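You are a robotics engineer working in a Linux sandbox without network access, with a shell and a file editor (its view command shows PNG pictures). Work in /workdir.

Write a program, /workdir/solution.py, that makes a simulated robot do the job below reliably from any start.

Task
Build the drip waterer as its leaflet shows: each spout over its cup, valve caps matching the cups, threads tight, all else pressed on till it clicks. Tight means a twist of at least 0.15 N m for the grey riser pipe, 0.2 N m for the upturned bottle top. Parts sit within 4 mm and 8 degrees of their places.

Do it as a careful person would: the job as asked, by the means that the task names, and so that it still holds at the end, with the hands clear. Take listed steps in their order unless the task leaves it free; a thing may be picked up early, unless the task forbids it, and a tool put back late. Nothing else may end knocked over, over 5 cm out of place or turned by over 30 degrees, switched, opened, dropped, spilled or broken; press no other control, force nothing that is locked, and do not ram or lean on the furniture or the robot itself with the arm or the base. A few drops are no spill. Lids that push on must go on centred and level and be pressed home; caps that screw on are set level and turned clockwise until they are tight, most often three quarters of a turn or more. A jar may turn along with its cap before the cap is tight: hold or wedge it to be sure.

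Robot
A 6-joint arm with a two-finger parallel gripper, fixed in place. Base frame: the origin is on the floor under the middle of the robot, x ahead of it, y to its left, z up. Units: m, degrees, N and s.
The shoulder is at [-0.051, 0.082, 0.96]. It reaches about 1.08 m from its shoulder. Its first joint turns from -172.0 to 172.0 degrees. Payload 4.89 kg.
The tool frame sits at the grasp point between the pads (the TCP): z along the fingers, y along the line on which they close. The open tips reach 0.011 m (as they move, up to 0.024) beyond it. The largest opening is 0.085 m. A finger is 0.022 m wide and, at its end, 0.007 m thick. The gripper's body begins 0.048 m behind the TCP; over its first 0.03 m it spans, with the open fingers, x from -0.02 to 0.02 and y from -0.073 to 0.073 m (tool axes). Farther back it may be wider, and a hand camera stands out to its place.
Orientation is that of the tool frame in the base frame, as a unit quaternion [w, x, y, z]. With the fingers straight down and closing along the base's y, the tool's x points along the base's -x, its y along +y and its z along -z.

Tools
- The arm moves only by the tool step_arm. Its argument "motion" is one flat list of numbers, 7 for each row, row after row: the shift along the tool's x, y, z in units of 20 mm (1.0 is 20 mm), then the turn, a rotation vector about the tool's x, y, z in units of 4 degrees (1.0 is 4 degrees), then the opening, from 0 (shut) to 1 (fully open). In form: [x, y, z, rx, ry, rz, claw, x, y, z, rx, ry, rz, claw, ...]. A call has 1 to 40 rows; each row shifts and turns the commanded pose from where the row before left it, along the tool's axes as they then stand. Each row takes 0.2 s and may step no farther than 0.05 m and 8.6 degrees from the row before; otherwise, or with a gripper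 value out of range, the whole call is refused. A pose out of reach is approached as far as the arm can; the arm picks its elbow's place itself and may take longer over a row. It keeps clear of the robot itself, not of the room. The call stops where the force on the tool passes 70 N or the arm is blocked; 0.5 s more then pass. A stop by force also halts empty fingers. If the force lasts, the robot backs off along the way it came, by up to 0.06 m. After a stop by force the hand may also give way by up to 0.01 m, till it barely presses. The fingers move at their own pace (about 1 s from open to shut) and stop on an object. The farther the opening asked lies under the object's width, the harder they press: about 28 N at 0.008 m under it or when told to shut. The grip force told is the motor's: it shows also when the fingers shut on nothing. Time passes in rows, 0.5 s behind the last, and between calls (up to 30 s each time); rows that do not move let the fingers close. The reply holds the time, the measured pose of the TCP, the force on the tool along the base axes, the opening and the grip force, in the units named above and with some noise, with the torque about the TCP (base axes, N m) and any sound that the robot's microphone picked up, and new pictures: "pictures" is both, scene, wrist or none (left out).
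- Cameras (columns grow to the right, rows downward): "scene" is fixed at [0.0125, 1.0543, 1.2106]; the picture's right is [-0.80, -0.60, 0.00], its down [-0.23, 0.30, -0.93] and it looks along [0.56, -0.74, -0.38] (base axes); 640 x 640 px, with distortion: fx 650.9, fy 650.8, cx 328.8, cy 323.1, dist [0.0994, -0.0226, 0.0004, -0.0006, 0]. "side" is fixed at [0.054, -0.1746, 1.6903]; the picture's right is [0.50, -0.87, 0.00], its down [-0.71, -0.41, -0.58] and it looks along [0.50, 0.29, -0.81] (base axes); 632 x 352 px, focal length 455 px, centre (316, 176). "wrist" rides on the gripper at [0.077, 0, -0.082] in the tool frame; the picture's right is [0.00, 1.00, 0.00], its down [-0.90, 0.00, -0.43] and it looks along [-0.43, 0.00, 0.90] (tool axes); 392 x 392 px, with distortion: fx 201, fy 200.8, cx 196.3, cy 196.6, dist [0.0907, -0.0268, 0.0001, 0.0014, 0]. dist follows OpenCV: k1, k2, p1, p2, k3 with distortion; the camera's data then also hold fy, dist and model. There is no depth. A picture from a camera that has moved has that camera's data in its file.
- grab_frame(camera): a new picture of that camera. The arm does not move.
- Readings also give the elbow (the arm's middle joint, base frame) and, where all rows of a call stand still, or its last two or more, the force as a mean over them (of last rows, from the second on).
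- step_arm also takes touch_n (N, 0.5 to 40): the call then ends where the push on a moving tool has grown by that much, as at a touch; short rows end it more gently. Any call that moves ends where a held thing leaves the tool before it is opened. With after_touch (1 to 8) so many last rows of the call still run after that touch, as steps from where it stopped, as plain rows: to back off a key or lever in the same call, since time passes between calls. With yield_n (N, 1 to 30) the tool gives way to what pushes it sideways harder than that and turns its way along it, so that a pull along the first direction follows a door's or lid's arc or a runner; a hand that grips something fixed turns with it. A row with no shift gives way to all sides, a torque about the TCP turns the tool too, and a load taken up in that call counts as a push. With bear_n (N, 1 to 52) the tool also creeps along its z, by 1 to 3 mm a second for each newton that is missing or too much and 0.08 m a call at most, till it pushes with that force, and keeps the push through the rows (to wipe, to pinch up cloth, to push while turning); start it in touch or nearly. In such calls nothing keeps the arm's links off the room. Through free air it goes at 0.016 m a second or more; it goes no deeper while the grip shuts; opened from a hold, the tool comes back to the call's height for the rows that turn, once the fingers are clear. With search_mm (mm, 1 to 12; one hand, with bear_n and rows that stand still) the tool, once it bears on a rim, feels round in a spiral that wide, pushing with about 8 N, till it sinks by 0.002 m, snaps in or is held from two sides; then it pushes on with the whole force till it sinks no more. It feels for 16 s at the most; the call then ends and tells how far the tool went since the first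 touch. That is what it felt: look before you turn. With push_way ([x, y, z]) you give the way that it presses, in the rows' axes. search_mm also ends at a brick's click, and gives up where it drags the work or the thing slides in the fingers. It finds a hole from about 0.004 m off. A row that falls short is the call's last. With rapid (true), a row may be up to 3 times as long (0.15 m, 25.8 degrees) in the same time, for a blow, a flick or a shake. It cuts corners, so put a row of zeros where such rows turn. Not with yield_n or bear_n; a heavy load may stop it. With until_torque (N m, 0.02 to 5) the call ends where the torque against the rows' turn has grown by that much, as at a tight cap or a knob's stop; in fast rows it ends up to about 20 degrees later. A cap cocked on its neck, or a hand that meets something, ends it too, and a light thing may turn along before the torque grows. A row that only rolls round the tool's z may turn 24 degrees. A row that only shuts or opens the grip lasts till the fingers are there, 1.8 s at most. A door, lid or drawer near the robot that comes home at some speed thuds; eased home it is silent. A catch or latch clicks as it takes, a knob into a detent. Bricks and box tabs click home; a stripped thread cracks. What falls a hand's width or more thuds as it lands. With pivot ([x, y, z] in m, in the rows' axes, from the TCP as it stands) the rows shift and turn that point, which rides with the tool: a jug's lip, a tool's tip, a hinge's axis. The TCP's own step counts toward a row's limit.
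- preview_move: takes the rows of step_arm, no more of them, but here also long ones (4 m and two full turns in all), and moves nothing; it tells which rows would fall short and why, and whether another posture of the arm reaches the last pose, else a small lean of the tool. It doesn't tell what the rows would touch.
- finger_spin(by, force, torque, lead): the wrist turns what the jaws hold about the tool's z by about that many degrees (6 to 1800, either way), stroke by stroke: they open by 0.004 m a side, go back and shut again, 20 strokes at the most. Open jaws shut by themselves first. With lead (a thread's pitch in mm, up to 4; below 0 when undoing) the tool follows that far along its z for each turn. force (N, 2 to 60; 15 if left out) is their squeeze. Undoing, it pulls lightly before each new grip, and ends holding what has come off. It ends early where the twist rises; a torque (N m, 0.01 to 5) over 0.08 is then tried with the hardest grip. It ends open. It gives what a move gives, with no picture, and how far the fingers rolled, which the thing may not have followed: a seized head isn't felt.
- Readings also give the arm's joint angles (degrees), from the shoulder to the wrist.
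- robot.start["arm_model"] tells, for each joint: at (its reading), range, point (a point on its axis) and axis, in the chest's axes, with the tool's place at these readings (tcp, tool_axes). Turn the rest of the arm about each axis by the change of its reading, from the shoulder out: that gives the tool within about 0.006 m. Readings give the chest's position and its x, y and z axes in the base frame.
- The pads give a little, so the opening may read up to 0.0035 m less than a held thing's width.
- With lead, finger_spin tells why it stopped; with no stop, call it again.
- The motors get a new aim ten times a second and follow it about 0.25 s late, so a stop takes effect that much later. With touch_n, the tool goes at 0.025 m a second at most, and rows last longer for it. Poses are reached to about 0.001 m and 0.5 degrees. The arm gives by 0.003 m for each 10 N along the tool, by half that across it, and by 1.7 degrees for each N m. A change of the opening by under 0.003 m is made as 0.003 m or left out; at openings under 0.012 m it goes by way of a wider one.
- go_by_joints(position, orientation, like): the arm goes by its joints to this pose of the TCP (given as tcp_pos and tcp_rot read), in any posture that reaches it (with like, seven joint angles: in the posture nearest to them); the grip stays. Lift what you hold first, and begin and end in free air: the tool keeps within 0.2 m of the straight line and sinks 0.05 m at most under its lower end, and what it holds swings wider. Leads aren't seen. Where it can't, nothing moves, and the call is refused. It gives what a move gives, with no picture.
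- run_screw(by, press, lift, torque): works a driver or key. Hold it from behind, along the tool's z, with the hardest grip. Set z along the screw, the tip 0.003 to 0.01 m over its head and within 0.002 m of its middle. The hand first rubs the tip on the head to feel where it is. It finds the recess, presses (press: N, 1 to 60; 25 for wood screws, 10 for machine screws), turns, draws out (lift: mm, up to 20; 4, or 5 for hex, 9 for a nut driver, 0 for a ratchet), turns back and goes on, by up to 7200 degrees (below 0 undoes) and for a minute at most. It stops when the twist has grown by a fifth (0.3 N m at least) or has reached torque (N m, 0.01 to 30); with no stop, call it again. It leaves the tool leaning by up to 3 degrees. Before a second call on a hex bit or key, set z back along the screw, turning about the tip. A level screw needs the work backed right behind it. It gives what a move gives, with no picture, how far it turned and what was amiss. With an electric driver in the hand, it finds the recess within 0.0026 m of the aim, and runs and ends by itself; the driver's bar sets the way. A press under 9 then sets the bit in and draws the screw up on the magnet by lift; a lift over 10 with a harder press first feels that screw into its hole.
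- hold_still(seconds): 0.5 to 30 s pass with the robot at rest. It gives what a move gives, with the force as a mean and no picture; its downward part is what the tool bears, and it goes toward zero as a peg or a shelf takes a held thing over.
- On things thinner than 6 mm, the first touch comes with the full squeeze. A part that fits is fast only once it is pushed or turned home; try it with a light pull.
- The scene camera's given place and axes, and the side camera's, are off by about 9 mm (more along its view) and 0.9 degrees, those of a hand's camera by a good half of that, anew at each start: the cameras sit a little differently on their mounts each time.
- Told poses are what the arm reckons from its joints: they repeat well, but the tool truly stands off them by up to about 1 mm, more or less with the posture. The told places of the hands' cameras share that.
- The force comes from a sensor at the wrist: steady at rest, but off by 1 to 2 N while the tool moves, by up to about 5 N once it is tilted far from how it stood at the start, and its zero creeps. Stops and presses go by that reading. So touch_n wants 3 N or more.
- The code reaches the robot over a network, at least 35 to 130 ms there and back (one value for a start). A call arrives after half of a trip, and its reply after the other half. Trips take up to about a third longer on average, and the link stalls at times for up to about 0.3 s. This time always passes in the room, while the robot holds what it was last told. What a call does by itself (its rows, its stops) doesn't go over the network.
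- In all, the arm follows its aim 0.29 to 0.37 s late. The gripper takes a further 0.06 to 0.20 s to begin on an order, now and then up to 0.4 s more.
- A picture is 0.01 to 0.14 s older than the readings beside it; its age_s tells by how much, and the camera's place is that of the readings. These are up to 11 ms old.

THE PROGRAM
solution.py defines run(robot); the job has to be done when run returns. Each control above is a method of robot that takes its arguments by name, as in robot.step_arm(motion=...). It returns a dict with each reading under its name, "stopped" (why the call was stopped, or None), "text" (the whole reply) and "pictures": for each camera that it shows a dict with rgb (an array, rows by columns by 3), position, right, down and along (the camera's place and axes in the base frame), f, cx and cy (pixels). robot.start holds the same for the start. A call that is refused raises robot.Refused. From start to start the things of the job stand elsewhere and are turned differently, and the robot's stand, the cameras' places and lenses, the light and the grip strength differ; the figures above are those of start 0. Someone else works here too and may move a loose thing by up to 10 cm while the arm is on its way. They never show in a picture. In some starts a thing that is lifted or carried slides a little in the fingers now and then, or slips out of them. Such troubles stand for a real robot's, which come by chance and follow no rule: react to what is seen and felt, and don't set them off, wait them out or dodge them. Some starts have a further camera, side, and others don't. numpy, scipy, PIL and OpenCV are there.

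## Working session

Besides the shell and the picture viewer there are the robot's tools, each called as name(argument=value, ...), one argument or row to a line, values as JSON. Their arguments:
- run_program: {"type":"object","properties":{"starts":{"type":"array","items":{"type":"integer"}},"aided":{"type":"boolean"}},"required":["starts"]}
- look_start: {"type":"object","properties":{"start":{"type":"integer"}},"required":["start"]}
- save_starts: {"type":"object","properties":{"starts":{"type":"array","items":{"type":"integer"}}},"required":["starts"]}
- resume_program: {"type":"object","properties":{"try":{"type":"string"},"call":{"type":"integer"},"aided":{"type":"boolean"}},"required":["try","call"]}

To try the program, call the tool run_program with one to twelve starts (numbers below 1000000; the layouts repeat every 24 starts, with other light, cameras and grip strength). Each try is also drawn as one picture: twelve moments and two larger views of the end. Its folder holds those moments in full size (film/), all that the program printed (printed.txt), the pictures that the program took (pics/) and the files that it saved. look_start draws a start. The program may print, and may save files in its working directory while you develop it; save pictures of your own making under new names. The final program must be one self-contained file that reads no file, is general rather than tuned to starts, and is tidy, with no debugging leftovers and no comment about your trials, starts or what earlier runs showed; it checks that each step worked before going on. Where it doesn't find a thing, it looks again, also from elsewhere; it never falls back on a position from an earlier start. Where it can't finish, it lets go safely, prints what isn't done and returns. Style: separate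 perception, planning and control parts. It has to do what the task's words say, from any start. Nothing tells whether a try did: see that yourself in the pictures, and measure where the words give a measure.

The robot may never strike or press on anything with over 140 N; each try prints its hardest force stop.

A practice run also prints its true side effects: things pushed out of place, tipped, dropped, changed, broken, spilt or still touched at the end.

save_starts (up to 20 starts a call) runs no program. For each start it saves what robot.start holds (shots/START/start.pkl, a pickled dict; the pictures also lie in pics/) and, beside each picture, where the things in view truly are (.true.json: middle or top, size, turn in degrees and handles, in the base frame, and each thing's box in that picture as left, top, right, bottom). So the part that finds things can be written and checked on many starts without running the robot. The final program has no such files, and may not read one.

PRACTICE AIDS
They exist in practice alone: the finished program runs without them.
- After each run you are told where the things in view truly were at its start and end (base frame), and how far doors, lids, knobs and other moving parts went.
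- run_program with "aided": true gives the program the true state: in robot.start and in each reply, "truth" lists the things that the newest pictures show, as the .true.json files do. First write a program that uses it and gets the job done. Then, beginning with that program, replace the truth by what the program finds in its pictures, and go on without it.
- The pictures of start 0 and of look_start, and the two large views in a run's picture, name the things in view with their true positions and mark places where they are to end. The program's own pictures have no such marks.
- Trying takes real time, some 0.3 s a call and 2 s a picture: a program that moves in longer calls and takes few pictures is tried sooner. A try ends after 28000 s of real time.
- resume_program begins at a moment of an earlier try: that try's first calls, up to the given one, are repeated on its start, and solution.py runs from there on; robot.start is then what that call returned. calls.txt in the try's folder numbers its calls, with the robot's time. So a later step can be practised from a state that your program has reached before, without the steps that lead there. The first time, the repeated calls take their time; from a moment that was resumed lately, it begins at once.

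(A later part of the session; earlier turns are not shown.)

```bash
cd /workdir; cat src/a_geometry.py src/a2_shapes.py src/b_models.py
```

```text
"""Builds the drip waterer of the leaflet with a six-joint arm and its wrist camera.

The file runs from the general to the particular: geometry, models of the parts and of the
robot, perception, planning, control and, last, the job itself. Lengths are in metres, angles
in degrees unless a name says otherwise, and poses are 4 x 4 matrices in the robot's base frame.
"""
import contextlib
import functools
import heapq
import itertools
from collections import namedtuple

import cv2
import numpy as np
from scipy.spatial.transform import Rotation

# ======================================================================================
# Geometry
# ======================================================================================

X, Y, Z = np.eye(3)


def first(row):
    return row[0]


def unit(v):
    v = np.asarray(v, float)
    return v / (np.linalg.norm(v, axis=-1, keepdims=True) + 1e-12)


def wrap(angle):
    return (angle + 180.0) % 360.0 - 180.0


def shift(x=0.0, y=0.0, z=0.0):
    pose = np.eye(4)
    pose[:3, 3] = x, y, z
    return pose


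def raised(pose, height):
    return shift(z=height) @ pose


def turn(axis, angle):
    pose = np.eye(4)
    pose[:3, :3] = cv2.Rodrigues(np.radians(angle) * np.asarray(axis, float))[0]
    return pose


def twist(v):
    """The pose of a shift v[:3] and a rotation vector v[3:] in radians."""
    pose = shift(*v[:3])
    pose[:3, :3] = cv2.Rodrigues(np.array(v[3:], float))[0]
    return pose


def inverse(pose):
    out = np.eye(4)
    out[:3, :3] = pose[:3, :3].T
    out[:3, 3] = -pose[:3, 3] @ pose[:3, :3]
    return out


def apply(pose, points):
    return np.asarray(points, float) @ pose[:3, :3].T + pose[:3, 3]


def rotation_vector(pose):
    return np.degrees(Rotation.from_matrix(pose[:3, :3]).as_rotvec())


def heading(v):
    return float(np.degrees(np.arctan2(v[1], v[0])))


def angle_between(u, v):
    return float(np.degrees(np.arccos(np.clip(unit(u) @ unit(v), -1, 1))))


def gap(a, b):
    """The distance and the angle between two poses."""
    step = inverse(a) @ b
    return np.linalg.norm(step[:3, 3]), np.linalg.norm(rotation_vector(step))


def blend(a, b, share):
    step = inverse(a) @ b
    return a @ twist(share * np.r_[step[:3, 3], np.radians(rotation_vector(step))])


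def along(origin, axis):
    """A pose at origin whose z runs along axis."""
    axis = unit(axis)
    return shift(*origin) @ turn(Z, heading(axis)) @ turn(Y, angle_between(axis, Z))


def flat(x, y, z, yaw=0.0):
    return shift(x, y, z) @ turn(Z, yaw)


FLIP = turn(Y, 180)


# ======================================================================================
# Shapes: what a model is made of, how far it is from a point and how its outline looks
# ======================================================================================

class Solids:
    """A set of boxes and of cylinders that are round about their own z."""

    def __init__(self, poses=(), halves=(), is_round=()):
        self.poses = np.array(poses, float).reshape(-1, 4, 4)
        self.halves = np.array(halves, float).reshape(-1, 3)
        self.is_round = np.array(is_round, bool)

    @staticmethod
    def join(sets):
        sets = [Solids(), *sets]
        return Solids(*(np.concatenate([getattr(s, key) for s in sets]) for key in ("poses", "halves", "is_round")))

    def moved(self, pose):
        return Solids(pose @ self.poses, self.halves, self.is_round)

    def grown(self, margin):
        return Solids(self.poses, np.maximum(self.halves + margin, 1e-4), self.is_round)

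    def only(self, chosen):
        return Solids(self.poses[chosen], self.halves[chosen], self.is_round[chosen])

    def near(self, point, radius):
        return self.only(self.distances([point])[:, 0] < radius)

    def local(self, points):
        return (np.asarray(points, float)[None] - self.poses[:, None, :3, 3]) @ self.poses[:, :3, :3]

    def distances(self, points):
        """Signed distances, solids by points."""
        q = np.abs(self.local(points))
        q[self.is_round, :, :2] = np.linalg.norm(q[self.is_round, :, :2], axis=2, keepdims=True) * [1, -1]
        q -= self.halves[:, None]
        return np.linalg.norm(np.maximum(q, 0), axis=2) + np.minimum(q.max(axis=2), 0)

    def distance(self, points):
        return self.distances(points).min(axis=0, initial=1.0)

    def hide(self, points, eye):
        """Which of the points the eye cannot see for these solids."""
        if not len(points):
            return np.zeros(0, bool)
        middle = points.mean(axis=0)
        reach = np.linalg.norm(points - middle, axis=1).max() + np.linalg.norm(eye - middle) / 20
        near = self.only(self.distances(np.linspace(middle, eye, 11)).min(axis=1) < reach)
        start = near.local(points)
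        ray = near.local([eye]) - start + 1e-9
        low, high = (-near.halves[:, None] - start) / ray, (near.halves[:, None] - start) / ray
        enter, leave = np.minimum(low, high), np.maximum(low, high)
        s, d = start[near.is_round, :, :2], ray[near.is_round, :, :2]
        a, b = (d * d).sum(axis=2), (s * d).sum(axis=2)
        root = b * b - a * ((s * s).sum(axis=2) - near.halves[near.is_round, :1] ** 2)
        root = np.sign(root) * np.sqrt(np.abs(root))
        enter[near.is_round, :, 0], leave[near.is_round, :, 0] = (-b - root) / a, (-b + root) / a
        return (np.maximum(enter.max(axis=2), 0) < np.minimum(leave.min(axis=2), 1)).any(axis=0)

    def spheres(self):
        """Rows of centre and radius that fill the solids, for collision checks."""
        rows = []
        for pose, half, is_round in zip(self.poses, self.halves, self.is_round):
            radius = max(half.min(), half.max() / 8)
            counts = np.ceil(np.maximum(half - radius, 0) / radius / 0.7 - 1e-6).astype(int) + 1
            grid = np.array(list(itertools.product(*(np.linspace(-1, 1, n) for n in counts))))
            grid *= np.maximum(half - radius, 0)
            if is_round:
                grid[:, :2] *= np.minimum(1, (half[0] - radius) / (np.hypot(*grid[:, :2].T) + 1e-9))[:, None]
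            rows.append(np.c_[apply(pose, grid), np.full(len(grid), radius)])
        return np.concatenate(rows)


def bottom(spheres, pose):
    """The height of the lowest point of the spheres at that pose."""
    return (apply(pose, spheres[:, :3])[:, 2] - spheres[:, 3]).min()


def cuboid(x, y, z):
    """The solid that spans the given ranges."""
    low, high = np.array([x, y, z], float).T
    return Solids([shift(*(low + high) / 2)], [np.abs(high - low) / 2], [False])


def rod(start, end, radius):
    start, end = np.asarray(start, float), np.asarray(end, float)
    half = np.linalg.norm(end - start) / 2
    return Solids([along((start + end) / 2, end - start)], [[radius, radius, half]], [True])


class Lathe:
    """A body of revolution about a vertical line; its profile lists (radius, height) from the foot up."""

    def __init__(self, colour, profile, at=(0.0, 0.0), trust=1.0):
        self.colour, self.origin, self.trust = colour, np.array([*at, 0.0]), trust
        self.profile = p = np.array([(0, profile[0][1]), *profile, (0, profile[-1][1])], float)
        step = np.diff(p, axis=0)
        self.lengths = np.linalg.norm(step, axis=1)
        self.normals = np.c_[step[:, 1], -step[:, 0]] / self.lengths[:, None]
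        self.solids = Solids.join(rod(self.origin + a[1] * Z, self.origin + b[1] * Z, max(a[0], b[0]) * 0.7
                                      + min(a[0], b[0]) * 0.3) for a, b in zip(p, p[1:]) if b[1] > a[1])
        counts = np.ceil(self.lengths / 0.004).astype(int)
        self.face = np.repeat(np.arange(len(step)), counts)
        self.samples = np.concatenate([a + d * ((np.arange(n) + 0.5) / n)[:, None]
                                       for a, d, n in zip(p, step, counts)])

    @staticmethod
    def spin(profile_vectors, angle):
        r, z = profile_vectors.T
        return np.c_[r * np.cos(angle), r * np.sin(angle), z]

    def unhidden(self, points, eye):
        probes = points[:, None] + unit(eye - points)[:, None] * np.geomspace(0.002, 0.12, 16)[:, None]
        r, z = self.profile[1:-1].T
        wall = np.interp(probes[..., 2], z + 1e-7 * np.arange(len(z)), r, left=0, right=0)
        return (np.hypot(probes[..., 0], probes[..., 1]) + 0.0005 > wall).all(axis=1)

    def outline(self, eye):
        """Points, tangents (anticlockwise as the eye sees them) and weights of the silhouette and the sharp rims."""
        eye = eye - self.origin
        distance, bearing = np.hypot(eye[0], eye[1]) + 1e-9, np.arctan2(eye[1], eye[0])
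        normal = self.normals[self.face]
        cosine = ((self.samples - [0, eye[2]]) * normal).sum(axis=1) / (np.maximum(normal[:, 0], 1e-3) * distance)
        on = (np.abs(cosine) < 0.97) & (normal[:, 0] > 0.2)
        parts = []
        for side in (1, -1):
            angle = bearing + side * np.arccos(cosine[on])
            parts.append((self.spin(self.samples[on], angle), side * self.spin(normal[on, ::-1] * [-1, 1], angle),
                          np.ones(on.sum())))
        for (r, z), below, above in zip(self.profile[1:-1], self.normals, self.normals[1:]):
            if below[0] * above[1] <= below[1] * above[0]:
                continue
            angle = np.linspace(0, 2 * np.pi, int(np.clip(r / 0.0005, 10, 44)), endpoint=False)
            facing = [n[0] * (distance * np.cos(angle - bearing) - r) + n[1] * (eye[2] - z) > 0 for n in (below, above)]
            weight = (facing[0] != facing[1]) + 0.4 * (facing[0] & facing[1]) * (below @ above < 0.7)
            parts.append((self.spin(np.array([[r, z]] * len(angle)), angle),
                          np.c_[-np.sin(angle), np.cos(angle), 0 * angle] * (2 * facing[1] - 1)[:, None], weight))
        points, tangents, weights = (np.concatenate(column) for column in zip(*parts))
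        keep = weights > 0
        keep[keep] = self.unhidden(points[keep], eye)
        return points[keep] + self.origin, tangents[keep], weights[keep] * self.trust

    def skin(self, eye):
        """Points of the surface that face the eye."""
        eye = eye - self.origin
        rows = np.repeat(np.arange(len(self.face)), 5)
        angle = np.arctan2(eye[1], eye[0]) + np.tile([-2.4, -0.8, 0, 0.8, 2.4], len(self.face))
        points, normals = self.spin(self.samples[rows], angle), self.spin(self.normals[self.face[rows]], angle)
        points = points[(normals * unit(eye - points)).sum(axis=1) > 0.4]
        return points[self.unhidden(points, eye)] + self.origin


class Slab:
    """A box with round holes in its top, given as (x, y, radius); only the rims of its top are traced."""

    def __init__(self, colour, x, y, z, holes=(), trust=1.0, lean=0):
        pose = turn(Y, -lean)
        self.colour, self.solids, self.trust, self.up = colour, cuboid(x, y, z).moved(pose), trust, pose[:3, 2]
        corners = np.array([(x[0], y[0], z[1]), (x[1], y[0], z[1]), (x[1], y[1], z[1]), (x[0], y[1], z[1])])
        points, tangents = [], []
        for a, b in zip(corners, np.roll(corners, -1, axis=0)):
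            points.append(np.linspace(a, b, int(np.clip(np.linalg.norm(b - a) / 0.006, 8, 30)))[1:-1])
            tangents.append(np.tile(unit(b - a), (len(points[-1]), 1)))
        angle = np.linspace(0, 2 * np.pi, 32, endpoint=False)
        grid = np.array([(u, v, z[1]) for u in np.linspace(*x, 14)[1:-1] for v in np.linspace(*y, 8)[1:-1]])
        for u, v, radius in holes:
            points.append(np.c_[u + radius * np.cos(angle), v + radius * np.sin(angle), z[1] + 0 * angle])
            tangents.append(np.c_[np.sin(angle), -np.cos(angle), 0 * angle])
            grid = grid[np.hypot(grid[:, 0] - u, grid[:, 1] - v) > radius + 0.003]
        self.points, self.tangents = apply(pose, np.concatenate(points)), apply(pose, np.concatenate(tangents))
        self.grid = apply(pose, grid)

    def outline(self, eye):
        keep = (np.cross(self.tangents, self.up) * unit(eye - self.points)).sum(axis=1) < 0.02
        return self.points[keep], self.tangents[keep], np.full(keep.sum(), self.trust)

    def skin(self, eye):
        return self.grid


class Tube:
    """A round bar along a path of points."""

    def __init__(self, colour, path, radius, trust=1.0):
        self.colour, self.radius, self.trust = colour, radius, trust
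        path = np.array(path, float)
        self.solids = Solids.join(rod(a, b, radius) for a, b in zip(path, path[1:]))
        self.points = np.concatenate([np.linspace(a, b, 2 * n + 1)[1::2] for a, b in zip(path, path[1:])
                                      for n in [int(np.clip(np.linalg.norm(b - a) / 0.004, 1, 24))]])
        self.tangents = unit(np.gradient(self.points, axis=0))

    def outline(self, eye):
        side = np.cross(self.tangents, unit(eye - self.points))
        keep = np.linalg.norm(side, axis=1) > 0.4
        points, tangents, side = self.points[keep], self.tangents[keep], unit(side[keep]) * self.radius
        return np.r_[points + side, points - side], np.r_[tangents, -tangents], np.full(2 * keep.sum(), self.trust)

    def skin(self, eye):
        return self.points + unit(eye - self.points) * self.radius


# ======================================================================================
# Models of the parts. Each stands on its origin with z up, as it does in the finished waterer.
# ======================================================================================

class Kind:
    """The model of a thing.

    rests: the ways it may rest, as (pose on a level face, [(colour, height) to look for], step of yaws to try);
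    those without colours are only reckoned with once it has fallen.
    grips: where the fingers may take it, as (height on its axis, width there, how far the tips go past it).
    symmetric: turning it about its own z changes nothing.
    sure: the quality of a fit from which on it is no chance likeness.
    """

    def __init__(self, shapes, rests=(), grips=(), symmetric=True, sure=0.4):
        self.shapes, self.grips, self.symmetric, self.sure = shapes, grips, symmetric, sure
        self.solids = Solids.join(shape.solids for shape in shapes)
        self.spheres = self.solids.spheres() if grips else None
        ends = np.concatenate([apply(pose, [half, -half]) for pose, half in zip(self.solids.poses, self.solids.halves)])
        self.centre = (ends.min(axis=0) + ends.max(axis=0)) / 2
        self.radius = np.linalg.norm(ends - self.centre, axis=1).max()
        self.top = ends[:, 2].max()
        self.width = np.ptp(ends, axis=0)[:2].min()
        self.colours = {shape.colour: Solids.join(s.solids for s in shapes if s.colour == shape.colour)
                        for shape in shapes}
        self.rests = [(shift(*-apply(pose, self.centre)[:2]) @ pose, *search) for pose, *search in rests]


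def resting(tilt, height, axis=Y):
    return shift(z=height) @ turn(axis, tilt)


def arc(centre, radii, angles):
    """Points of an ellipse in the x-z plane."""
    angles = np.radians(angles)
    return np.c_[centre[0] + radii[0] * np.cos(angles), 0 * angles, centre[1] + radii[1] * np.sin(angles)]


UPRIGHT = np.eye(4)
COLOUR_ORDER = ("red", "yellow", "blue", "white")
STATIONS = (-0.095, -0.020, 0.055, 0.130)
CUP_ROW, SPOUT_ROW, VALVE_ROW = -0.0417, 0.018, 0.056
STUD_X, DRAIN_X = -0.165, 0.178
SLATE_TOP, SHOULDER_TOP, PIPE_LENGTH, BOTTLE_LENGTH = 0.018, 0.044, 0.110, 0.125
SILL_DEPTH, SILL_HEIGHTS = 0.046, np.array([0.175, 0.213])
RACK_TOP, PEG_LENGTH, RACK_PEGS = 0.012, 0.012, (-0.09, -0.03, 0.03, 0.09)


def fitting(x, y, body, stem, top):
    profile = [(body, SLATE_TOP), (body, SHOULDER_TOP), (stem, SHOULDER_TOP), (stem, top)]
    return Lathe("brass", profile, (x, y), trust=0.3)


BASE = Kind([Slab("slate", (-0.2, 0.2), (-0.0785, 0.0785), (0, 0.017), trust=0.15),
             Slab("tray", (-0.1317, 0.1667), (-0.0757, -0.0077), (0.017, 0.026),
                  [(x, CUP_ROW, 0.0214) for x in STATIONS]),
             Tube("copper", [(STUD_X, VALVE_ROW, 0.03), (DRAIN_X, VALVE_ROW, 0.03)], 0.006, trust=0.1),
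             *(fitting(x, SPOUT_ROW, 0.0085, 0.003, 0.058) for x in STATIONS),
             *(fitting(x, VALVE_ROW, 0.010, 0.0026, 0.055) for x in STATIONS),
             fitting(STUD_X, VALVE_ROW, 0.016, 0.0073, 0.055), fitting(DRAIN_X, VALVE_ROW, 0.010, 0.005, 0.055)],
            [(UPRIGHT, [("tray", 0.025), ("slate", 0.016)], 4)], symmetric=False)
RACK = Kind([Slab("wood", (-0.040, 0.110), (-0.125, 0.125), (0, RACK_TOP)),
             *(Lathe("wood", [(0.003, RACK_TOP), (0.003, RACK_TOP + PEG_LENGTH)], (0, y), trust=0)
               for y in RACK_PEGS)],
            [(UPRIGHT, [("wood", 0.011)], 6)], symmetric=False)
RACK_TURNED = flat(2 * RACK.centre[0], 0, 0, 180)
BLOCK = Kind([Slab("wood", (-0.030, 0.030), (-0.04, 0.04), (0, 0.030), [(0, 0, 0.0066)]),
              Slab("wood", (-0.115, -0.030), (-0.04, 0.04), (0, 0.012)),
              Lathe("wood", [(0.0106, 0.012), (0.0106, 0.0305)], (-0.078, 0))],
             [(UPRIGHT, [("wood", 0.011)], 6)], symmetric=False)
LEAFLET = Kind([Slab("paper", (0.002, 0.299), (-0.21, 0.21), (-0.004, 0), lean=60),
                *(Slab("paper", (x, 0.205), (-0.21, 0.21), (0, 1.6 * x), trust=0) for x in (0.004, 0.04, 0.08, 0.12))],
               [(UPRIGHT, [("paper", 0.002)], 6)], symmetric=False)


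def pegs_of(rack):
    return [rack @ shift(0, y, RACK_TOP) for y in RACK_PEGS]


def cup(colour):
    body = [(0.0200, 0), (0.0234, 0.012), (0.0266, 0.024), (0.0270, 0.036), (0.0258, 0.0525)]
    return Kind([Lathe(colour, body), Lathe("plant", [(0.021, 0.0526), (0.020, 0.066), (0.010, 0.074)], trust=0),
                 Tube(colour, arc((0.028, 0.034), (0.014, 0.0125), np.linspace(-85, 85, 6)), 0.003)],
                [(UPRIGHT, [(colour, 0.02), ("plant", 0.062)], 360),
                 *((resting(90, 0.027) @ turn(Z, roll), [], 0) for roll in (58, -58, 140, -140))],
                [(0.033, 0.054, 0.009), (0.004, 0.050, 0.009)], symmetric=False)


def cap(colour, radius, height):
    return Kind([Lathe(colour, [(radius, 0), (radius, height)])],
                [(UPRIGHT, [(colour, 0.012)], 360), (resting(90, radius), [], 0)],
                [(0.012, 2 * radius, 0.0085), *((level, 2 * radius, 0.004) for level in (0.012, 0.0065, 0.0145))],
                sure=0.55)


CAP_WALL = Lathe.spin(np.tile([[0.008, 0.004], [0.008, 0.016]], (8, 1)), np.arange(16) * np.pi / 8)
SPOUT = Kind([Lathe("black", [(0.0088, 0), (0.0088, 0.026)]),
              Tube("copper", [(0, 0, 0.026), *arc((0.030, 0.075), (0.030, 0.030), np.linspace(180, 0, 9))], 0.005),
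              Lathe("black", [(0.004, 0.060), (0.0058, 0.066), (0.0058, 0.075)], (0.060, 0), trust=0.5)],
             [(resting(side, 0.008, X), [], 0) for side in (92, -92)],
             [(0.037, 0.010, 0.006), (0.05, 0.010, 0.012), (0.068, 0.010, 0.018), (0.016, 0.0176, 0.005)],
             symmetric=False, sure=0.5)
LOOSE_SPOUT = shift(z=0.014) @ turn(Y, 4.5) @ shift(z=-0.012)  # how it leans on its stem till it is pushed home
PIPE = Kind([Lathe("grey", [(0.016, 0), (0.016, 0.030), (0.012, 0.030), (0.012, 0.0933), (0.014, 0.0933),
                            (0.014, 0.0974), (0.0106, 0.0974), (0.0106, PIPE_LENGTH)])],
            [(UPRIGHT, [("grey", 0.015), ("grey", 0.085)], 360), (resting(92.7, 0.0175), [("grey", 0.016)], 10)],
            [(height, 0.024, depth) for height in (0.074, 0.056) for depth in (0.013, 0.008, 0.004)])
STRAINER = Kind([Lathe("steel", [(0.005, 0), (0.005, 0.025)], trust=0.5),
                 Lathe("orange", [(0.0075, 0.025), (0.0083, 0.027), (0.0083, 0.0365), (0.0075, 0.0392), (0.006, 0.041)])],
                [(UPRIGHT, [("orange", 0.033)], 360), (resting(83, 0.005), [("orange", 0.008)], 15)],
                [(0.033, 0.0166, 0.0035)])
BOTTLE = Kind([Lathe("green", [(0.015, 0), (0.015, 0.022), (0.0205, 0.034), (0.0255, 0.046), (0.0285, 0.058),
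                               (0.0285, BOTTLE_LENGTH)])],
              [(resting(0, 0.012), [("green", 0.06), ("green", 0.12)], 360),
               (resting(90, 0.0285), [("green", 0.028)], 10)],
              [(height, 0.057, depth) for height in (0.085, 0.105, 0.070) for depth in (0.016, 0.008)])
LID = Kind([Lathe("green", [(0.025, 0), (0.025, 0.0055), (0.030, 0.0055), (0.030, 0.0105), (0.009, 0.014),
                            (0.009, 0.030)])],
           [(UPRIGHT, [("green", 0.009)], 360)], [(0.024, 0.018, depth) for depth in (0.008, 0.004)])


# How a part joins the waterer. entry: the height over its seat at which it can first touch anything;
# play: the most by which it stands over its seat once it has slid on; capture: how far off it still slides on;
# rim: how far off it rests squarely on the rim; force: the push that slides it on; torque: a thread's least twist.
Joint = namedtuple("Joint", "fixing entry play capture rim force torque", defaults=[0.0])
ON_TABLE = Joint("rest", 0.006, 0.02, 0.002, 0.0, 4)


def leaflet_steps():
    """The parts in the leaflet's order, as (name, kind, place in the frame of the base, joint)."""
    riser = flat(STUD_X, VALVE_ROW, SHOULDER_TOP)
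    bottle = riser @ shift(z=0.098)
    in_well, on_stem = Joint("rest", 0.008, 0.003, 0.0015, 0.008, 8), Joint("press", 0.013, 0.0075, 0.0015, 0.006, 10)
    in_socket = Joint("push", 0.014, 0.008, 0.0012, 0.006, 10)
    stations = list(zip(COLOUR_ORDER, STATIONS))
    return [*((f"{colour} cup", cup(colour), flat(x, CUP_ROW, SLATE_TOP, -60), in_well) for colour, x in stations),
            *((f"{colour} valve cap", cap(colour, 0.0111, 0.021), flat(x, VALVE_ROW, SHOULDER_TOP), on_stem)
              for colour, x in stations),
            *((f"{colour} cup's spout", SPOUT, flat(x, SPOUT_ROW, SHOULDER_TOP, -90), in_socket)
              for colour, x in stations),
            ("drain cap", cap("black", 0.010, 0.020), flat(DRAIN_X, VALVE_ROW, SHOULDER_TOP), on_stem),
            ("riser pipe", PIPE, riser, Joint("screw", 0.011, 0.0092, 0.001, 0.0125, 6, 0.15)),
            ("strainer", STRAINER, riser @ shift(z=0.085), Joint("rest", 0.025, 0.005, 0.0015, 0.009, 6)),
            ("bottle top", BOTTLE, bottle, Joint("screw", 0.0285, 0.0111, 0.001, 0.0125, 6, 0.2)),
            ("lid", LID, bottle @ shift(z=0.118), Joint("press", 0.007, 0.004, 0.0015, 0.006, 8))]
```

```bash
cd /workdir; cat src/c_arm.py src/d_view.py
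```

```text
# ======================================================================================
# Model of the robot
# ======================================================================================

SHOULDER = np.array([0.06, 0.0, 0.96])
UPPER_ARM, FOREARM, WRIST_SIDE, WRIST_LINK, HAND_LENGTH = 0.425, 0.392, 0.134, 0.100, 0.242
JOINT_RANGE = np.array([[-165, 165], [-90, 108], [12, 152], [-60, 268], [22, 158], [-171, 171]])
MAX_OPENING, PAD_WIDTH = 0.085, 0.022


def arm_frames(q):
    """The elbow, the two wrist points, the normal of the arm's plane and the tool's pose."""
    q1, q2, q3, q4, q5, q6 = np.radians(q)
    out, normal = np.array([np.cos(q1), np.sin(q1), 0]), np.array([-np.sin(q1), np.cos(q1), 0])
    elbow = SHOULDER + UPPER_ARM * (np.sin(q2) * out + np.cos(q2) * Z)
    wrist = elbow + FOREARM * (np.sin(q2 + q3) * out + np.cos(q2 + q3) * Z)
    slope = q2 + q3 - q4
    link = np.cos(slope) * out - np.sin(slope) * Z
    centre = wrist + WRIST_SIDE * normal + WRIST_LINK * link
    z = np.cos(q5) * normal + np.sin(q5) * np.cross(normal, link)
    x = -np.cos(q6) * link - np.sin(q6) * np.cross(z, link)
    tool = np.eye(4)
    tool[:3] = np.c_[x, np.cross(z, x), z, centre + HAND_LENGTH * z]
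    return elbow, wrist, centre, normal, tool


def joints_for(tool):
    """The joint angles of a tool pose with the elbow up, or None if it is out of range."""
    x, z = tool[:3, 0], tool[:3, 2]
    centre = tool[:3, 3] - HAND_LENGTH * z - SHOULDER
    radius = np.hypot(centre[0], centre[1])
    if radius < WRIST_SIDE + 0.06:
        return None
    q1 = np.arctan2(centre[1], centre[0]) - np.arcsin(WRIST_SIDE / radius)
    out, normal = np.array([np.cos(q1), np.sin(q1), 0]), np.array([-np.sin(q1), np.cos(q1), 0])
    slope = np.arctan2(-(z @ out), -z[2])
    link = np.cos(slope) * out - np.sin(slope) * Z
    wrist = centre - WRIST_LINK * link
    a, b = wrist @ out, wrist[2]
    cosine = (a * a + b * b - UPPER_ARM ** 2 - FOREARM ** 2) / (2 * UPPER_ARM * FOREARM)
    if abs(cosine) > 1:
        return None
    q3 = np.arccos(cosine)
    q2 = np.arctan2(a, b) - np.arctan2(FOREARM * np.sin(q3), UPPER_ARM + FOREARM * cosine)
    q6 = np.arctan2(link @ tool[:3, 1], -(link @ x))
    q = np.degrees([q1, q2, q3, q2 + q3 - slope, np.arccos(np.clip(z @ normal, -1, 1)), q6])
    return q if np.all((q > JOINT_RANGE[:, 0]) & (q < JOINT_RANGE[:, 1])) else None


CAMERA_MOUNT = shift(0.07694, -0.00007, -0.08134) @ turn(Y, -25.48) @ turn(Z, 90)


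def tip_reach(opening):
    """How far the fingertips stand beyond the tool's point."""
    return np.sqrt(0.0575 ** 2 - (opening / 2 - 0.0057) ** 2) - 0.033


def fingertip_edges():
    """Points and tangents of the edges that the camera sees of the tips of the fully open fingers."""
    corners = np.array([(9.1, 50.7, 0.2), (9.1, 50.7, 10.2), (9.1, 42.3, 10.2), (-10.2, 42.3, 10.2),
                        (-10.2, 42.3, -14.8)]) / 1000
    edges = [(a * [1, side, 1], b * [1, side, 1]) for side in (-1, 1) for a, b in zip(corners, corners[1:])]
    return (np.concatenate([np.linspace(a, b, 7)[1:-1] for a, b in edges]),
            np.repeat([unit(b - a) for a, b in edges], 5, axis=0))


def link(start, end, width, thickness):
    """A flat link of a finger between two (y, z) points of the tool frame."""
    (y0, z0), (y1, z1) = start, end
    pose = shift(0, (y0 + y1) / 2, (z0 + z1) / 2) @ turn(X, -np.degrees(np.arctan2(y1 - y0, z1 - z0)))
    return Solids([pose], [[width / 2, thickness / 2, (np.hypot(y1 - y0, z1 - z0) + thickness) / 2]], [False])


@functools.lru_cache(maxsize=None)
def hand_solids(opening_mm):
    """The gripper without its camera, in the tool frame."""
    inner, tip = opening_mm / 2000, tip_reach(opening_mm / 1000)
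    knuckle = np.array([inner + 0.0075, tip - 0.0445])
    joint = knuckle + [0.018, -0.0065]
    swing = np.arctan2(0.037, 0.044) - np.arctan2(knuckle[0] - 0.0132, knuckle[1] + 0.0775) - 0.119
    crank = np.array([0.0306 + 0.0317 * np.cos(swing), -0.0835 + 0.0317 * np.sin(swing)])
    finger = Solids.join([cuboid((-PAD_WIDTH / 2, PAD_WIDTH / 2), (inner, inner + 0.0075), (tip - 0.0375, tip)),
                          link(knuckle + [0.001, 0.020], joint, 0.016, 0.012),
                          link(knuckle, (0.0132, -0.0775), 0.039, 0.013),
                          link(joint, crank, 0.027, 0.013), link(crank, (0.0306, -0.0835), 0.027, 0.013)])
    return Solids.join([finger, finger.moved(turn(Z, 180)), cuboid((-0.02, 0.02), (-0.04, 0.04), (-0.1, -0.056)),
                        rod(-0.16 * Z, -0.08 * Z, 0.04)])


@functools.lru_cache(maxsize=None)
def hand_spheres(opening_mm):
    """The gripper with its camera and bracket, in the tool frame."""
    extras = [(0.083, 0, -0.094, 0.027), (0.056, 0, -0.11, 0.016), (0, 0, -0.165, 0.046), (0, 0, -0.2, 0.046),
              *((-0.044, y, z, 0.019) for y in (-0.01, 0.01) for z in (-0.082, -0.102))]
    return np.r_[hand_solids(opening_mm).spheres(), extras]


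def arm_spheres(q):
    """The wrist, the forearm and the elbow."""
    elbow, wrist, centre, normal, tool = arm_frames(q)
    bend = wrist + WRIST_SIDE * normal
    chains = [(elbow, wrist, 9, 0.055), (elbow, elbow + 0.14 * normal, 3, 0.075), (wrist, bend, 4, 0.055),
              (bend - 0.15 * (centre - bend), centre, 3, 0.055), (centre, centre - 0.02 * tool[:3, 2], 2, 0.055)]
    return np.concatenate([np.c_[np.linspace(a, b, n), np.full(n, r)] for a, b, n, r in chains])


# ======================================================================================
# Perception
# ======================================================================================

TABLE_RGB = np.array([0.665, 0.75, 0.833])

# Hue, saturation and brightness (the table's is 0.83) as (low, high, softness), in light balanced on the table.
COLOURS = {
    "table": ((198, 220, 8), (0.16, 0.32, 0.04), (0.3, 9, 0.15)),
    "red": ((346, 367, 8), (0.38, 1, 0.15), (0.2, 9, 0.1)),
    "orange": ((18, 30, 6), (0.58, 1, 0.2), (0.68, 9, 0.2)),
    "yellow": ((43, 68, 4), (0.27, 1, 0.1), (0.25, 9, 0.1)),
    "green": ((115, 172, 15), (0.2, 1, 0.08), (0.33, 9, 0.12)),
    "blue": ((213, 232, 5), (0.46, 1, 0.14), (0.2, 9, 0.1)),
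    "white": ((0, 360, 1), (0, 0.11, 0.05), (0.6, 9, 0.3)),
    "grey": ((0, 360, 1), (0, 0.12, 0.04), (0.35, 0.8, 0.15)),
    "steel": ((0, 360, 1), (0, 0.13, 0.04), (0, 9, 0.1)),
    "paper": ((0, 360, 1), (0, 0.12, 0.04), (0.2, 9, 0.15)),
    "black": ((0, 360, 1), (0, 0.5, 0.15), (0, 0.36, 0.22)),
    "slate": ((0, 360, 1), (0, 0.15, 0.06), (0.2, 0.52, 0.12)),
    "plant": ((0, 360, 1), (0, 1, 0.1), (0, 0.38, 0.18)),
    "tray": ((28, 38, 4), (0.27, 0.55, 0.1), (0.7, 9, 0.2)),
    "wood": ((12, 27, 4), (0.25, 0.7, 0.1), (0.3, 9, 0.15)),
    "brass": ((35, 55, 8), (0.25, 1, 0.15), (0.2, 9, 0.1)),
    "copper": ((14, 28, 6), (0.3, 1, 0.15), (0.3, 9, 0.1)),
}


def told_pose(picture):
    u, _, vt = np.linalg.svd(np.array([picture["right"], picture["down"], picture["along"]], float).T)
    pose = shift(*picture["position"])
    pose[:3, :3] = u @ vt
    return pose


def sample(image, pixels, interpolation=cv2.INTER_LINEAR):
    """The image's values at a grid or a list of pixels."""
    count = pixels.size // 2
    grid = np.resize(pixels.astype(np.float32), (count // 256 + 1, 256, 2))
    values = cv2.remap(image, grid, None, interpolation, borderMode=cv2.BORDER_REPLICATE)
    return values.reshape(-1, *image.shape[2:])[:count].reshape(pixels.shape[:-1] + image.shape[2:])


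class Camera:
    """The wrist camera: its lens, and what is learnt about its mount and its colours."""

    def __init__(self, picture):
        self.matrix = np.array([[picture["f"], 0, picture["cx"]], [0, picture.get("fy", picture["f"]), picture["cy"]],
                                [0, 0, 1]], float)
        self.distortion = np.array(picture.get("dist", np.zeros(5)), float)
        self.size = np.array(picture["rgb"].shape[1::-1])
        self.correction = np.eye(4)
        self.table_tints = []

    def pixels(self, points):
        """Where points of the camera's frame show; those far outside the view go far outside the picture."""
        depth = np.maximum(points[..., 2], 1e-4)
        x, y = points[..., 0] / depth, points[..., 1] / depth
        r2 = np.minimum(x * x + y * y, 2.5)
        k1, k2, p1, p2, k3 = self.distortion
        gain = 1 + r2 * (k1 + r2 * (k2 + r2 * k3))
        u, v = x * gain + 2 * p1 * x * y + p2 * (r2 + 2 * x * x), y * gain + p1 * (r2 + 2 * y * y) + 2 * p2 * x * y
        pixels = np.stack([u, v], axis=-1) * self.matrix.diagonal()[:2] + self.matrix[:2, 2]
        return np.where((r2 < 2.5)[..., None], pixels, -1000.0)

    def inside(self, pixels, border=4):
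        return ((pixels > border) & (pixels < self.size - 1 - border)).all(axis=-1)

    @functools.lru_cache(maxsize=None)
    def past_hand(self, opening_mm):
        """A mask of the pixels that surely look past the gripper."""
        grid = np.stack(np.meshgrid(*(np.linspace(0, n - 1, n // 4) for n in self.size)), axis=-1)
        rays = cv2.undistortPoints(grid.reshape(-1, 1, 2), self.matrix, self.distortion).reshape(-1, 2)
        far = apply(CAMERA_MOUNT, 0.2 * np.c_[rays, np.ones(len(rays))])
        hidden = hand_solids(opening_mm).grown(0.005).hide(far, CAMERA_MOUNT[:3, 3])
        return cv2.resize((~hidden).reshape(grid.shape[:2]).astype(np.float32), tuple(self.size))


class View:
    """One picture of the wrist camera."""

    def __init__(self, camera, picture, opening):
        self.camera, self.told, self.opening_mm = camera, told_pose(picture), round(opening * 1000)
        self.tool = self.told @ inverse(CAMERA_MOUNT)
        self.hand = hand_solids(self.opening_mm).grown(0.0012).moved(self.tool)
        self.rgb = picture["rgb"]
        small = cv2.resize(self.rgb, None, fx=0.25, fy=0.25, interpolation=cv2.INTER_AREA).astype(np.float32) + 1
        self.light, self.tints = small[..., 1], np.log(small / small[..., 1:2])
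        self.note_table_tint()

    def table_pixels(self, tint):
        return (np.linalg.norm(self.tints - tint, axis=2) < 0.05) & (self.light > 60)

    def note_table_tint(self):
        """The table is the bluest of the large faces."""
        blueness = np.where(self.light > 60, self.tints[..., 2] - self.tints[..., 0], -1)
        table = np.abs(blueness - np.percentile(blueness, 92)) < 0.02
        for _ in range(3):
            table = self.table_pixels(np.median(self.tints[table], axis=0)) if table.any() else table
        if table.mean() > 0.15 or not self.camera.table_tints:
            self.camera.table_tints.append(np.median(self.tints[table], axis=0))

    def gains(self):
        """A coarse map of the gains that give the table its known colour, in light and in shade."""
        tint = np.median(self.camera.table_tints, axis=0)
        table = cv2.erode(self.table_pixels(tint).astype(np.float32), np.ones((3, 3)))
        light = (np.sum(table * self.light) + 50 * 180) / (table.sum() + 50)
        for spread in (16, 5):
            lit, share = (cv2.GaussianBlur(image, (0, 0), spread) for image in (table * self.light, table))
            light = (lit + 0.04 * light) / (share + 0.04)
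        return (TABLE_RGB / np.exp(tint) / light[..., None]).astype(np.float32)

    def image(self):
        return cv2.GaussianBlur(self.rgb.astype(np.float32), (0, 0), 0.6)

    def slender(self):
        """From 0 to 1, how much each pixel stands out from its surroundings, as a thin bar does."""
        around = cv2.medianBlur(np.ascontiguousarray(self.rgb), 27).astype(np.float32)
        contrast = np.linalg.norm(self.rgb - around, axis=2) / (around.mean(axis=2) + 20)
        return np.clip(cv2.GaussianBlur(contrast, (0, 0), 1.5) / 0.18 - 0.4, 0, 1)

    @property
    def pose(self):
        return self.told @ self.camera.correction

    @property
    def eye(self):
        return self.pose[:3, 3]

    def project(self, points):
        return self.camera.pixels(apply(inverse(self.pose), points))

    def likeness(self, colour, pixels):
        """From 0 to 1, how well the picture shows that colour at these pixels."""
        rgb = sample(self.image, pixels) * sample(self.gains, pixels / 4 - 0.5)
        hsv = cv2.cvtColor(rgb.reshape(1, -1, 3), cv2.COLOR_RGB2HSV).reshape(rgb.shape)
        ranges = np.array(COLOURS[colour], np.float32)
        off = hsv - ranges[:, :2].mean(axis=1)
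        off[..., 0] = wrap(off[..., 0])
        alike = np.clip(1 - (np.abs(off) - (ranges[:, 1] - ranges[:, 0]) / 2) / ranges[:, 2], 0, 1).prod(axis=-1)
        return alike * sample(self.slender, pixels) if colour == "copper" else alike

    def across(self, points, tangents):
        """The pixels of outline points, the outline's run there and its outward normal."""
        pixels = self.project(points)
        run = unit(self.project(points + 1e-4 * tangents) - pixels)
        return pixels, run, run[:, ::-1] * [-1, 1]

    def borders(self, points, tangents, reach, colours):
        """Like edges, for the places where each point's colour ends."""
        pixels, _, normal = self.across(points, tangents)
        steps = np.arange(-reach - 3, reach + 3.1)
        probes = pixels[:, None] + normal[:, None] * steps[:, None]
        profile = np.zeros(probes.shape[:2])
        for colour in set(colours):
            profile[colours == colour] = self.likeness(colour, probes[colours == colour])
        sums = np.cumsum(profile, axis=1)
        drops = (2 * sums[:, 3:-3] - sums[:, :-6] - sums[:, 6:]) / 3
        best = np.argmax(drops + 0.1 * (sums[:, 3:-3] - 0.5 * steps[3:-3]) - 0.02 * np.abs(steps[3:-3]), axis=1)
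        offset = steps[best + 3] + 0.5
        return pixels + normal * offset[:, None], normal, offset, np.maximum(drops[np.arange(len(best)), best], 0)

    def edges(self, points, tangents, reach):
        """The nearest strong edge across each outline point: its pixel, the normal, its distance and a weight."""
        pixels, run, normal = self.across(points, tangents)
        steps = np.arange(-reach - 1, reach + 1.01, 0.25)
        probes = pixels[:, None] + normal[:, None] * steps[:, None]
        profile = sum(sample(self.image, probes + k * run[:, None], cv2.INTER_CUBIC) for k in (-1, 0, 1)) / 3
        slope, steps = np.linalg.norm(profile[:, 4:] - profile[:, :-4], axis=2), steps[2:-2]
        peak = slope[:, 1:-1] * (slope[:, 1:-1] >= np.maximum(slope[:, 2:], slope[:, :-2]))
        best = np.argmax(peak * np.exp(-(steps[1:-1] / reach) ** 2), axis=1)
        rows = np.arange(len(points))
        before, at, after = (slope[rows, best + k] for k in range(3))
        offset = steps[best + 1] + np.clip((before - after) / (before - 2 * at + after - 1e-9) / 8, -0.25, 0.25)
        return pixels + normal * offset[:, None], normal, offset, np.clip((peak[rows, best] - 3) / 10, 0, 1)
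```

```bash
cd /workdir; cat src/e_perceive.py
```

```text
class Thing:
    """A part or a piece of furniture, with its pose and how well the pictures bore that out.

    beneath: the part that it goes on. clicked: it was heard to click home. fixed: it is in its place for good.
    failures: how often its handling went wrong. in_vain: how often it did since the part was last in the hand.
    missed: the tool's poses at which the fingers failed to take it.
    """

    def __init__(self, name, kind, place=None, joint=None):
        self.name, self.kind, self.place, self.joint = name, kind, place, joint
        self.pose, self.quality, self.beneath = None, 0.0, None
        self.clicked = self.fixed = False
        self.failures, self.in_vain, self.missed = 0, 0, []

    def trade_with(self, twin):
        """Swaps what is known of two like parts; each keeps its name and its place in the waterer."""
        for field in ("pose", "quality", "failures", "in_vain", "missed"):
            vars(self)[field], vars(twin)[field] = vars(twin)[field], vars(self)[field]

    @property
    def upset(self):
        """Whether it may have fallen over."""
        return self.failures > 0

    @property
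    def solids(self):
        return self.kind.solids.moved(self.pose)

    @property
    def centre(self):
        return apply(self.pose, self.kind.centre)


def visible(kind, pose, view, others, trace):
    """For each shape, what trace(shape, eye) gives, kept where the view shows it, in the model's frame."""
    back = inverse(pose)
    eye = apply(back, view.eye)
    screen = Solids.join([others, view.hand]).moved(back)
    found = []
    for shape in kind.shapes:
        columns = trace(shape, eye)
        keep = view.camera.inside(view.project(apply(pose, columns[0])))
        rest = Solids.join([screen, *(s.solids for s in kind.shapes if s is not shape)])
        keep[keep] = ~rest.hide(columns[0][keep] + 0.003 * unit(eye - columns[0][keep]), eye)
        found.append([column[keep] for column in columns])
    return found


def outline(kind, pose, view, others):
    """The points of the outline that the view shows, with their tangents, weights and colours."""
    traced = visible(kind, pose, view, others, lambda shape, eye: shape.outline(eye))
    colours = np.repeat([shape.colour for shape in kind.shapes], [len(row[0]) for row in traced])
    points, tangents, weights = (np.concatenate(column) for column in zip(*traced))
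    return [column[weights > 0] for column in (points, tangents, weights, colours)]


def skin(kind, pose, view, others):
    traced = visible(kind, pose, view, others, lambda shape, eye: [shape.skin(eye)])
    return [(shape.colour, points) for shape, (points,) in zip(kind.shapes, traced) if len(points)]


SLIDING = np.eye(6)[[0, 1, 5]]
LEVEL = np.eye(6)[[0, 1, 2, 5]]
FREE = np.eye(6)


def fit(kind, pose, views, others, freedom, reaches=(3, 2, 1.5), calibrate=False, by_colour=False):
    """Moves the model, by the twists in freedom about its centre, till its outline lies on the pictures' edges.

    With calibrate the correction of the camera's mount is fitted along with it, helped by the open fingertips.
    With by_colour the borders of the model's colours stand in for the edges: less exact, but found from afar.
    """
    camera, count = views[0].camera, len(freedom) + 6 * calibrate
    stiffness = np.r_[np.abs(freedom) @ [1e4, 1e4, 1e4, 10, 10, 10], [1e4, 1e4, 1e4, 1e3, 1e3, 1e3] * calibrate]

    def changed(x):
        centre = shift(*apply(pose, kind.centre))
        moved = centre @ twist(x[:len(freedom)] @ freedom) @ inverse(centre) @ pose
        return moved, camera.correction @ twist(x[len(freedom):]) if calibrate else camera.correction

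    def misses(x):
        moved, correction = changed(x)
        frames = [view.told @ correction for view, *_ in found]
        frames = [inverse(frame) @ (view.tool if points is tips else moved) for frame, (view, points, *_) in zip(frames, found)]
        return np.concatenate([((camera.pixels(apply(frame, points)) - edge) * normal).sum(axis=1)
                               for frame, (_, points, edge, normal, _) in zip(frames, found)])

    traced, traced_at, (tips, tip_runs) = None, pose, fingertip_edges()
    for reach in reaches:
        if traced is None or gap(pose, traced_at)[0] > 0.004 or gap(pose, traced_at)[1] > 3:
            traced, traced_at = [(view, *outline(kind, pose, view, others)) for view in views], pose
        found = []
        for view, points, tangents, weights, colours in traced:
            if len(points):
                placed = apply(pose, points), tangents @ pose[:3, :3].T, reach
                edge, normal, _, strength = view.borders(*placed, colours) if by_colour else view.edges(*placed)
                found.append((view, points, edge, normal, weights * strength))
            if calibrate and reach <= 4:
                edge, normal, _, strength = view.edges(apply(view.tool, tips), tip_runs @ view.tool[:3, :3].T, reach)
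                found.append((view, tips, edge, normal, 0.5 * strength))
        if not found:
            break
        miss, x = misses(np.zeros(count)), np.zeros(count)
        slopes = np.stack([(misses(step) - miss) / 1e-5 for step in np.eye(count) * 1e-5], axis=1)
        trust = np.concatenate([row[-1] for row in found]) * (np.abs(slopes).max(axis=1) < 1e5)
        for scale in reach * np.array([1, 0.6, 0.4, 0.25, 0.2, 0.2]):
            weight = trust / (1 + ((miss + slopes @ x) / scale) ** 2)
            x = -np.linalg.solve(slopes.T @ (slopes * weight[:, None]) + np.diag(stiffness), slopes.T @ (weight * miss))
        pose, camera.correction = changed(x)
    return pose


def agreement(kind, pose, views, others):
    """The share of the outline that lies on edges, the share of the skin in its colour, and how much shows."""
    edge_sum = edge_count = colour_sum = colour_count = 0.0
    for view in views:
        points, tangents, weights, _ = outline(kind, pose, view, others)
        if len(points):
            _, _, offset, strength = view.edges(apply(pose, points), tangents @ pose[:3, :3].T, 3)
            edge_sum += weights @ (np.minimum(2 * strength, 1) * np.exp(-(offset / 1.2) ** 2))
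            edge_count += weights.sum()
        for colour, points in skin(kind, pose, view, others):
            colour_sum += view.likeness(colour, view.project(apply(pose, points))).sum()
            colour_count += len(points)
    return edge_sum / (edge_count + 1e-9), colour_sum / (colour_count + 1e-9), edge_count


def apart(kind, pose, other):
    """How far two poses of a part differ at its ends."""
    ends = np.r_[[(0, 0, 0), kind.top * Z], kind.spheres[:, :3] * ([0, 0, 1] if kind.symmetric else 1)]
    return np.linalg.norm(apply(pose, ends) - apply(other, ends), axis=1).max()


class PlanView:
    """Maps of where a colour lies at a given height, fused from several views."""

    def __init__(self, views, low, high, cell):
        self.views, self.cell, self.sighted, self.shares = views, cell, {}, {}
        axes = (np.arange(a, b, cell) for a, b in zip(low, high))
        self.grid = np.stack(np.meshgrid(*axes, [0.0], indexing="ij"), axis=-1)[:, :, 0]

    def sightings(self, z):
        """For each view the cells that it shows, their pixels and their weights."""
        if z not in self.sighted:
            points, rows = self.grid + z * Z, []
            for view in self.views:
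                pixels = view.project(points).astype(np.float32)
                seen = view.camera.inside(pixels) & (sample(view.camera.past_hand(view.opening_mm), pixels) > 0.99)
                if seen.any():
                    distance = np.linalg.norm(view.eye - points[seen], axis=1)
                    rows.append((view, seen, pixels[seen], (view.eye[2] - z) ** 2 / distance ** 4))
            self.sighted = {z: rows}
        return self.sighted[z]

    def share(self, colour, z):
        if (colour, z) not in self.shares:
            total, weights = np.zeros((2, *self.grid.shape[:2]), np.float32)
            for view, seen, pixels, weight in self.sightings(z):
                total[seen] += weight * view.likeness(colour, pixels)
                weights[seen] += weight
            self.shares[colour, z] = total / (weights + 1e-6)
        return self.shares[colour, z]

    def slim_share(self, colour, z, width):
        """The same without the patches that are too broad for a thing of that width."""
        if (colour, z, width) not in self.shares:
            size = int((1.3 * width + 0.015) / self.cell) | 1
            self.shares[colour, z, width] = cv2.morphologyEx(self.share(colour, z), cv2.MORPH_TOPHAT, np.ones((size, size)))
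        return self.shares[colour, z, width]

    def matches(self, kind, pose, layers, level):
        """A map of how well the model, so turned and on a face at that level, fits the colours."""
        reach = np.ceil((kind.radius + 0.015) / self.cell)
        steps = np.arange(-reach, reach + 1) * self.cell
        window = np.stack(np.meshgrid(steps, steps, [0.0], indexing="ij"), axis=-1).reshape(-1, 3)
        score = 1.0
        for colour, height in layers:
            distance = kind.colours[colour].moved(pose).distance(window + height * Z).reshape(len(steps), -1)
            inside, around = distance < 0.001, (distance > 0.006) & (distance < 0.015)
            kernel = inside / inside.sum() - 0.8 * around / around.sum()
            slim = self.slim_share(colour, level + height, kind.width)
            response = cv2.filter2D(slim, -1, kernel, borderType=cv2.BORDER_CONSTANT)
            score = score * np.maximum(response, 0) ** (1 / len(layers))
        return score

    def candidates(self, kind, level, taken, count):
        """The scores and the resting poses that fit the colours best, the best first."""
        found = []
        for rest, layers, yaw_step in (row for row in kind.rests if row[1]):
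            poses = [turn(Z, yaw) @ rest for yaw in np.arange(0, 360, yaw_step)]
            scores = np.array([self.matches(kind, pose, layers, level) for pose in poses])
            best = scores.max(axis=0)
            cells = best > 0.08
            best[cells] *= taken.distance(self.grid[cells] + (level + layers[0][1]) * Z) > 0
            peaks = (best == cv2.dilate(best, np.ones((9, 9)))) & (best > 0.08)
            for i, j in np.argwhere(peaks)[np.argsort(-best[peaks])[:count]]:
                k = scores[:, i, j].argmax()
                for pose in [poses[k], poses[k - len(poses) // 2]][:len(poses)]:
                    found.append((best[i, j], shift(*self.grid[i, j] + level * Z) @ pose))
        return sorted(found, key=lambda row: -row[0])

    def volumes(self, kind, level, taken):
        """For each colour of the model, how surely it fills the cells over the table that are not taken."""
        layers = []
        for z in level + np.arange(0, 0.13, self.cell):
            shares = np.array([cv2.morphologyEx(self.slim_share(colour, z, kind.width), cv2.MORPH_CLOSE, None) ** 2
                               for colour in kind.colours])
            shares *= np.clip(sum(row[1] * np.float32(0.5) for row in self.sightings(z)) - 0.25, 0, 1)
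            cells = shares.max(axis=0) > 0.1
            near = taken.only(np.abs(taken.poses[:, 2, 3] - z) < taken.halves.max(axis=1) + 0.005)
            shares[:, cells] *= near.distance(self.grid[cells] + z * Z) > 0.002
            layers.append(shares)
            self.shares.clear()
        return np.stack(layers, axis=-1)

    def tumbled(self, kind, level, taken, count):
        """The same for any attitude and height: the best of many random guesses, each improved step by step."""
        volumes, origin = self.volumes(kind, level, taken), self.grid[0, 0] + level * Z
        clouds = [shape.solids.spheres()[:, :3] - kind.centre for shape in kind.shapes]
        clouds = [cloud[::len(cloud) // 16 + 1] for cloud in clouds]
        points, sizes = np.concatenate(clouds), [len(cloud) for cloud in clouds]
        colours = np.repeat([list(kind.colours).index(shape.colour) for shape in kind.shapes], sizes)
        weights = np.repeat([np.ptp(cloud, axis=0).max() + 0.01 for cloud in clouds] / np.array(sizes), sizes)
        random = np.random.default_rng(0)

        def scores(turns, centres):
            cells = np.rint((points @ turns.transpose(0, 2, 1) + centres[:, None] - origin) / self.cell).astype(int)
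            within = np.clip(cells, 0, np.array(volumes.shape[1:]) - 1)
            values = volumes[(colours, *within.transpose(2, 0, 1))] * (cells == within).all(axis=2) - (cells[..., 2] < 0)
            return values @ weights / weights.sum()

        def jitter(number, spread):
            return Rotation.from_rotvec(random.normal(0, 1, (number, 3)) * spread).as_matrix()

        main, number = np.bincount(colours).argmax(), 30000
        odds = volumes[main].ravel().astype(float) ** 3 + 1e-12
        anchors = np.unravel_index(random.choice(len(odds), number, p=odds / odds.sum()), volumes.shape[1:])
        rests = np.array([rest[:3, :3] for rest, _, _ in kind.rests])
        turns = jitter(number, 9 * Z) @ jitter(number, random.choice([0.1, 0.1, 2], (number, 1))) @ random.choice(rests, number)
        arms = np.einsum("nij,nj->ni", turns, random.choice(points[colours == main], number))
        centres = origin + np.transpose(anchors) * self.cell - arms
        best = np.argsort(-scores(turns, centres))[:1500]
        for spread in np.geomspace(1.5, 0.2, 20):
            turns, centres = np.repeat(turns[best], 24, axis=0), np.repeat(centres[best], 24, axis=0)
            spreads = spread * (np.arange(len(turns)) % 24 > 0)[:, None]
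            turns = jitter(len(turns), 0.15 * spreads) @ turns
            centres += random.normal(0, 0.004, centres.shape) * spreads
            values = scores(turns, centres)
            best = values.reshape(-1, 24).argmax(axis=1) + np.arange(0, len(turns), 24)
            best = best[np.argsort(-values[best])[:int(0.88 * len(best))]]
        found = []
        for i in best:
            pose = np.eye(4)
            pose[:3] = np.c_[turns[i], centres[i] - turns[i] @ kind.centre]
            if len(found) < count and values[i] > 0.1 and all(apart(kind, pose, other) > 0.02 for _, other in found):
                found.append((values[i], pose))
        return found
```

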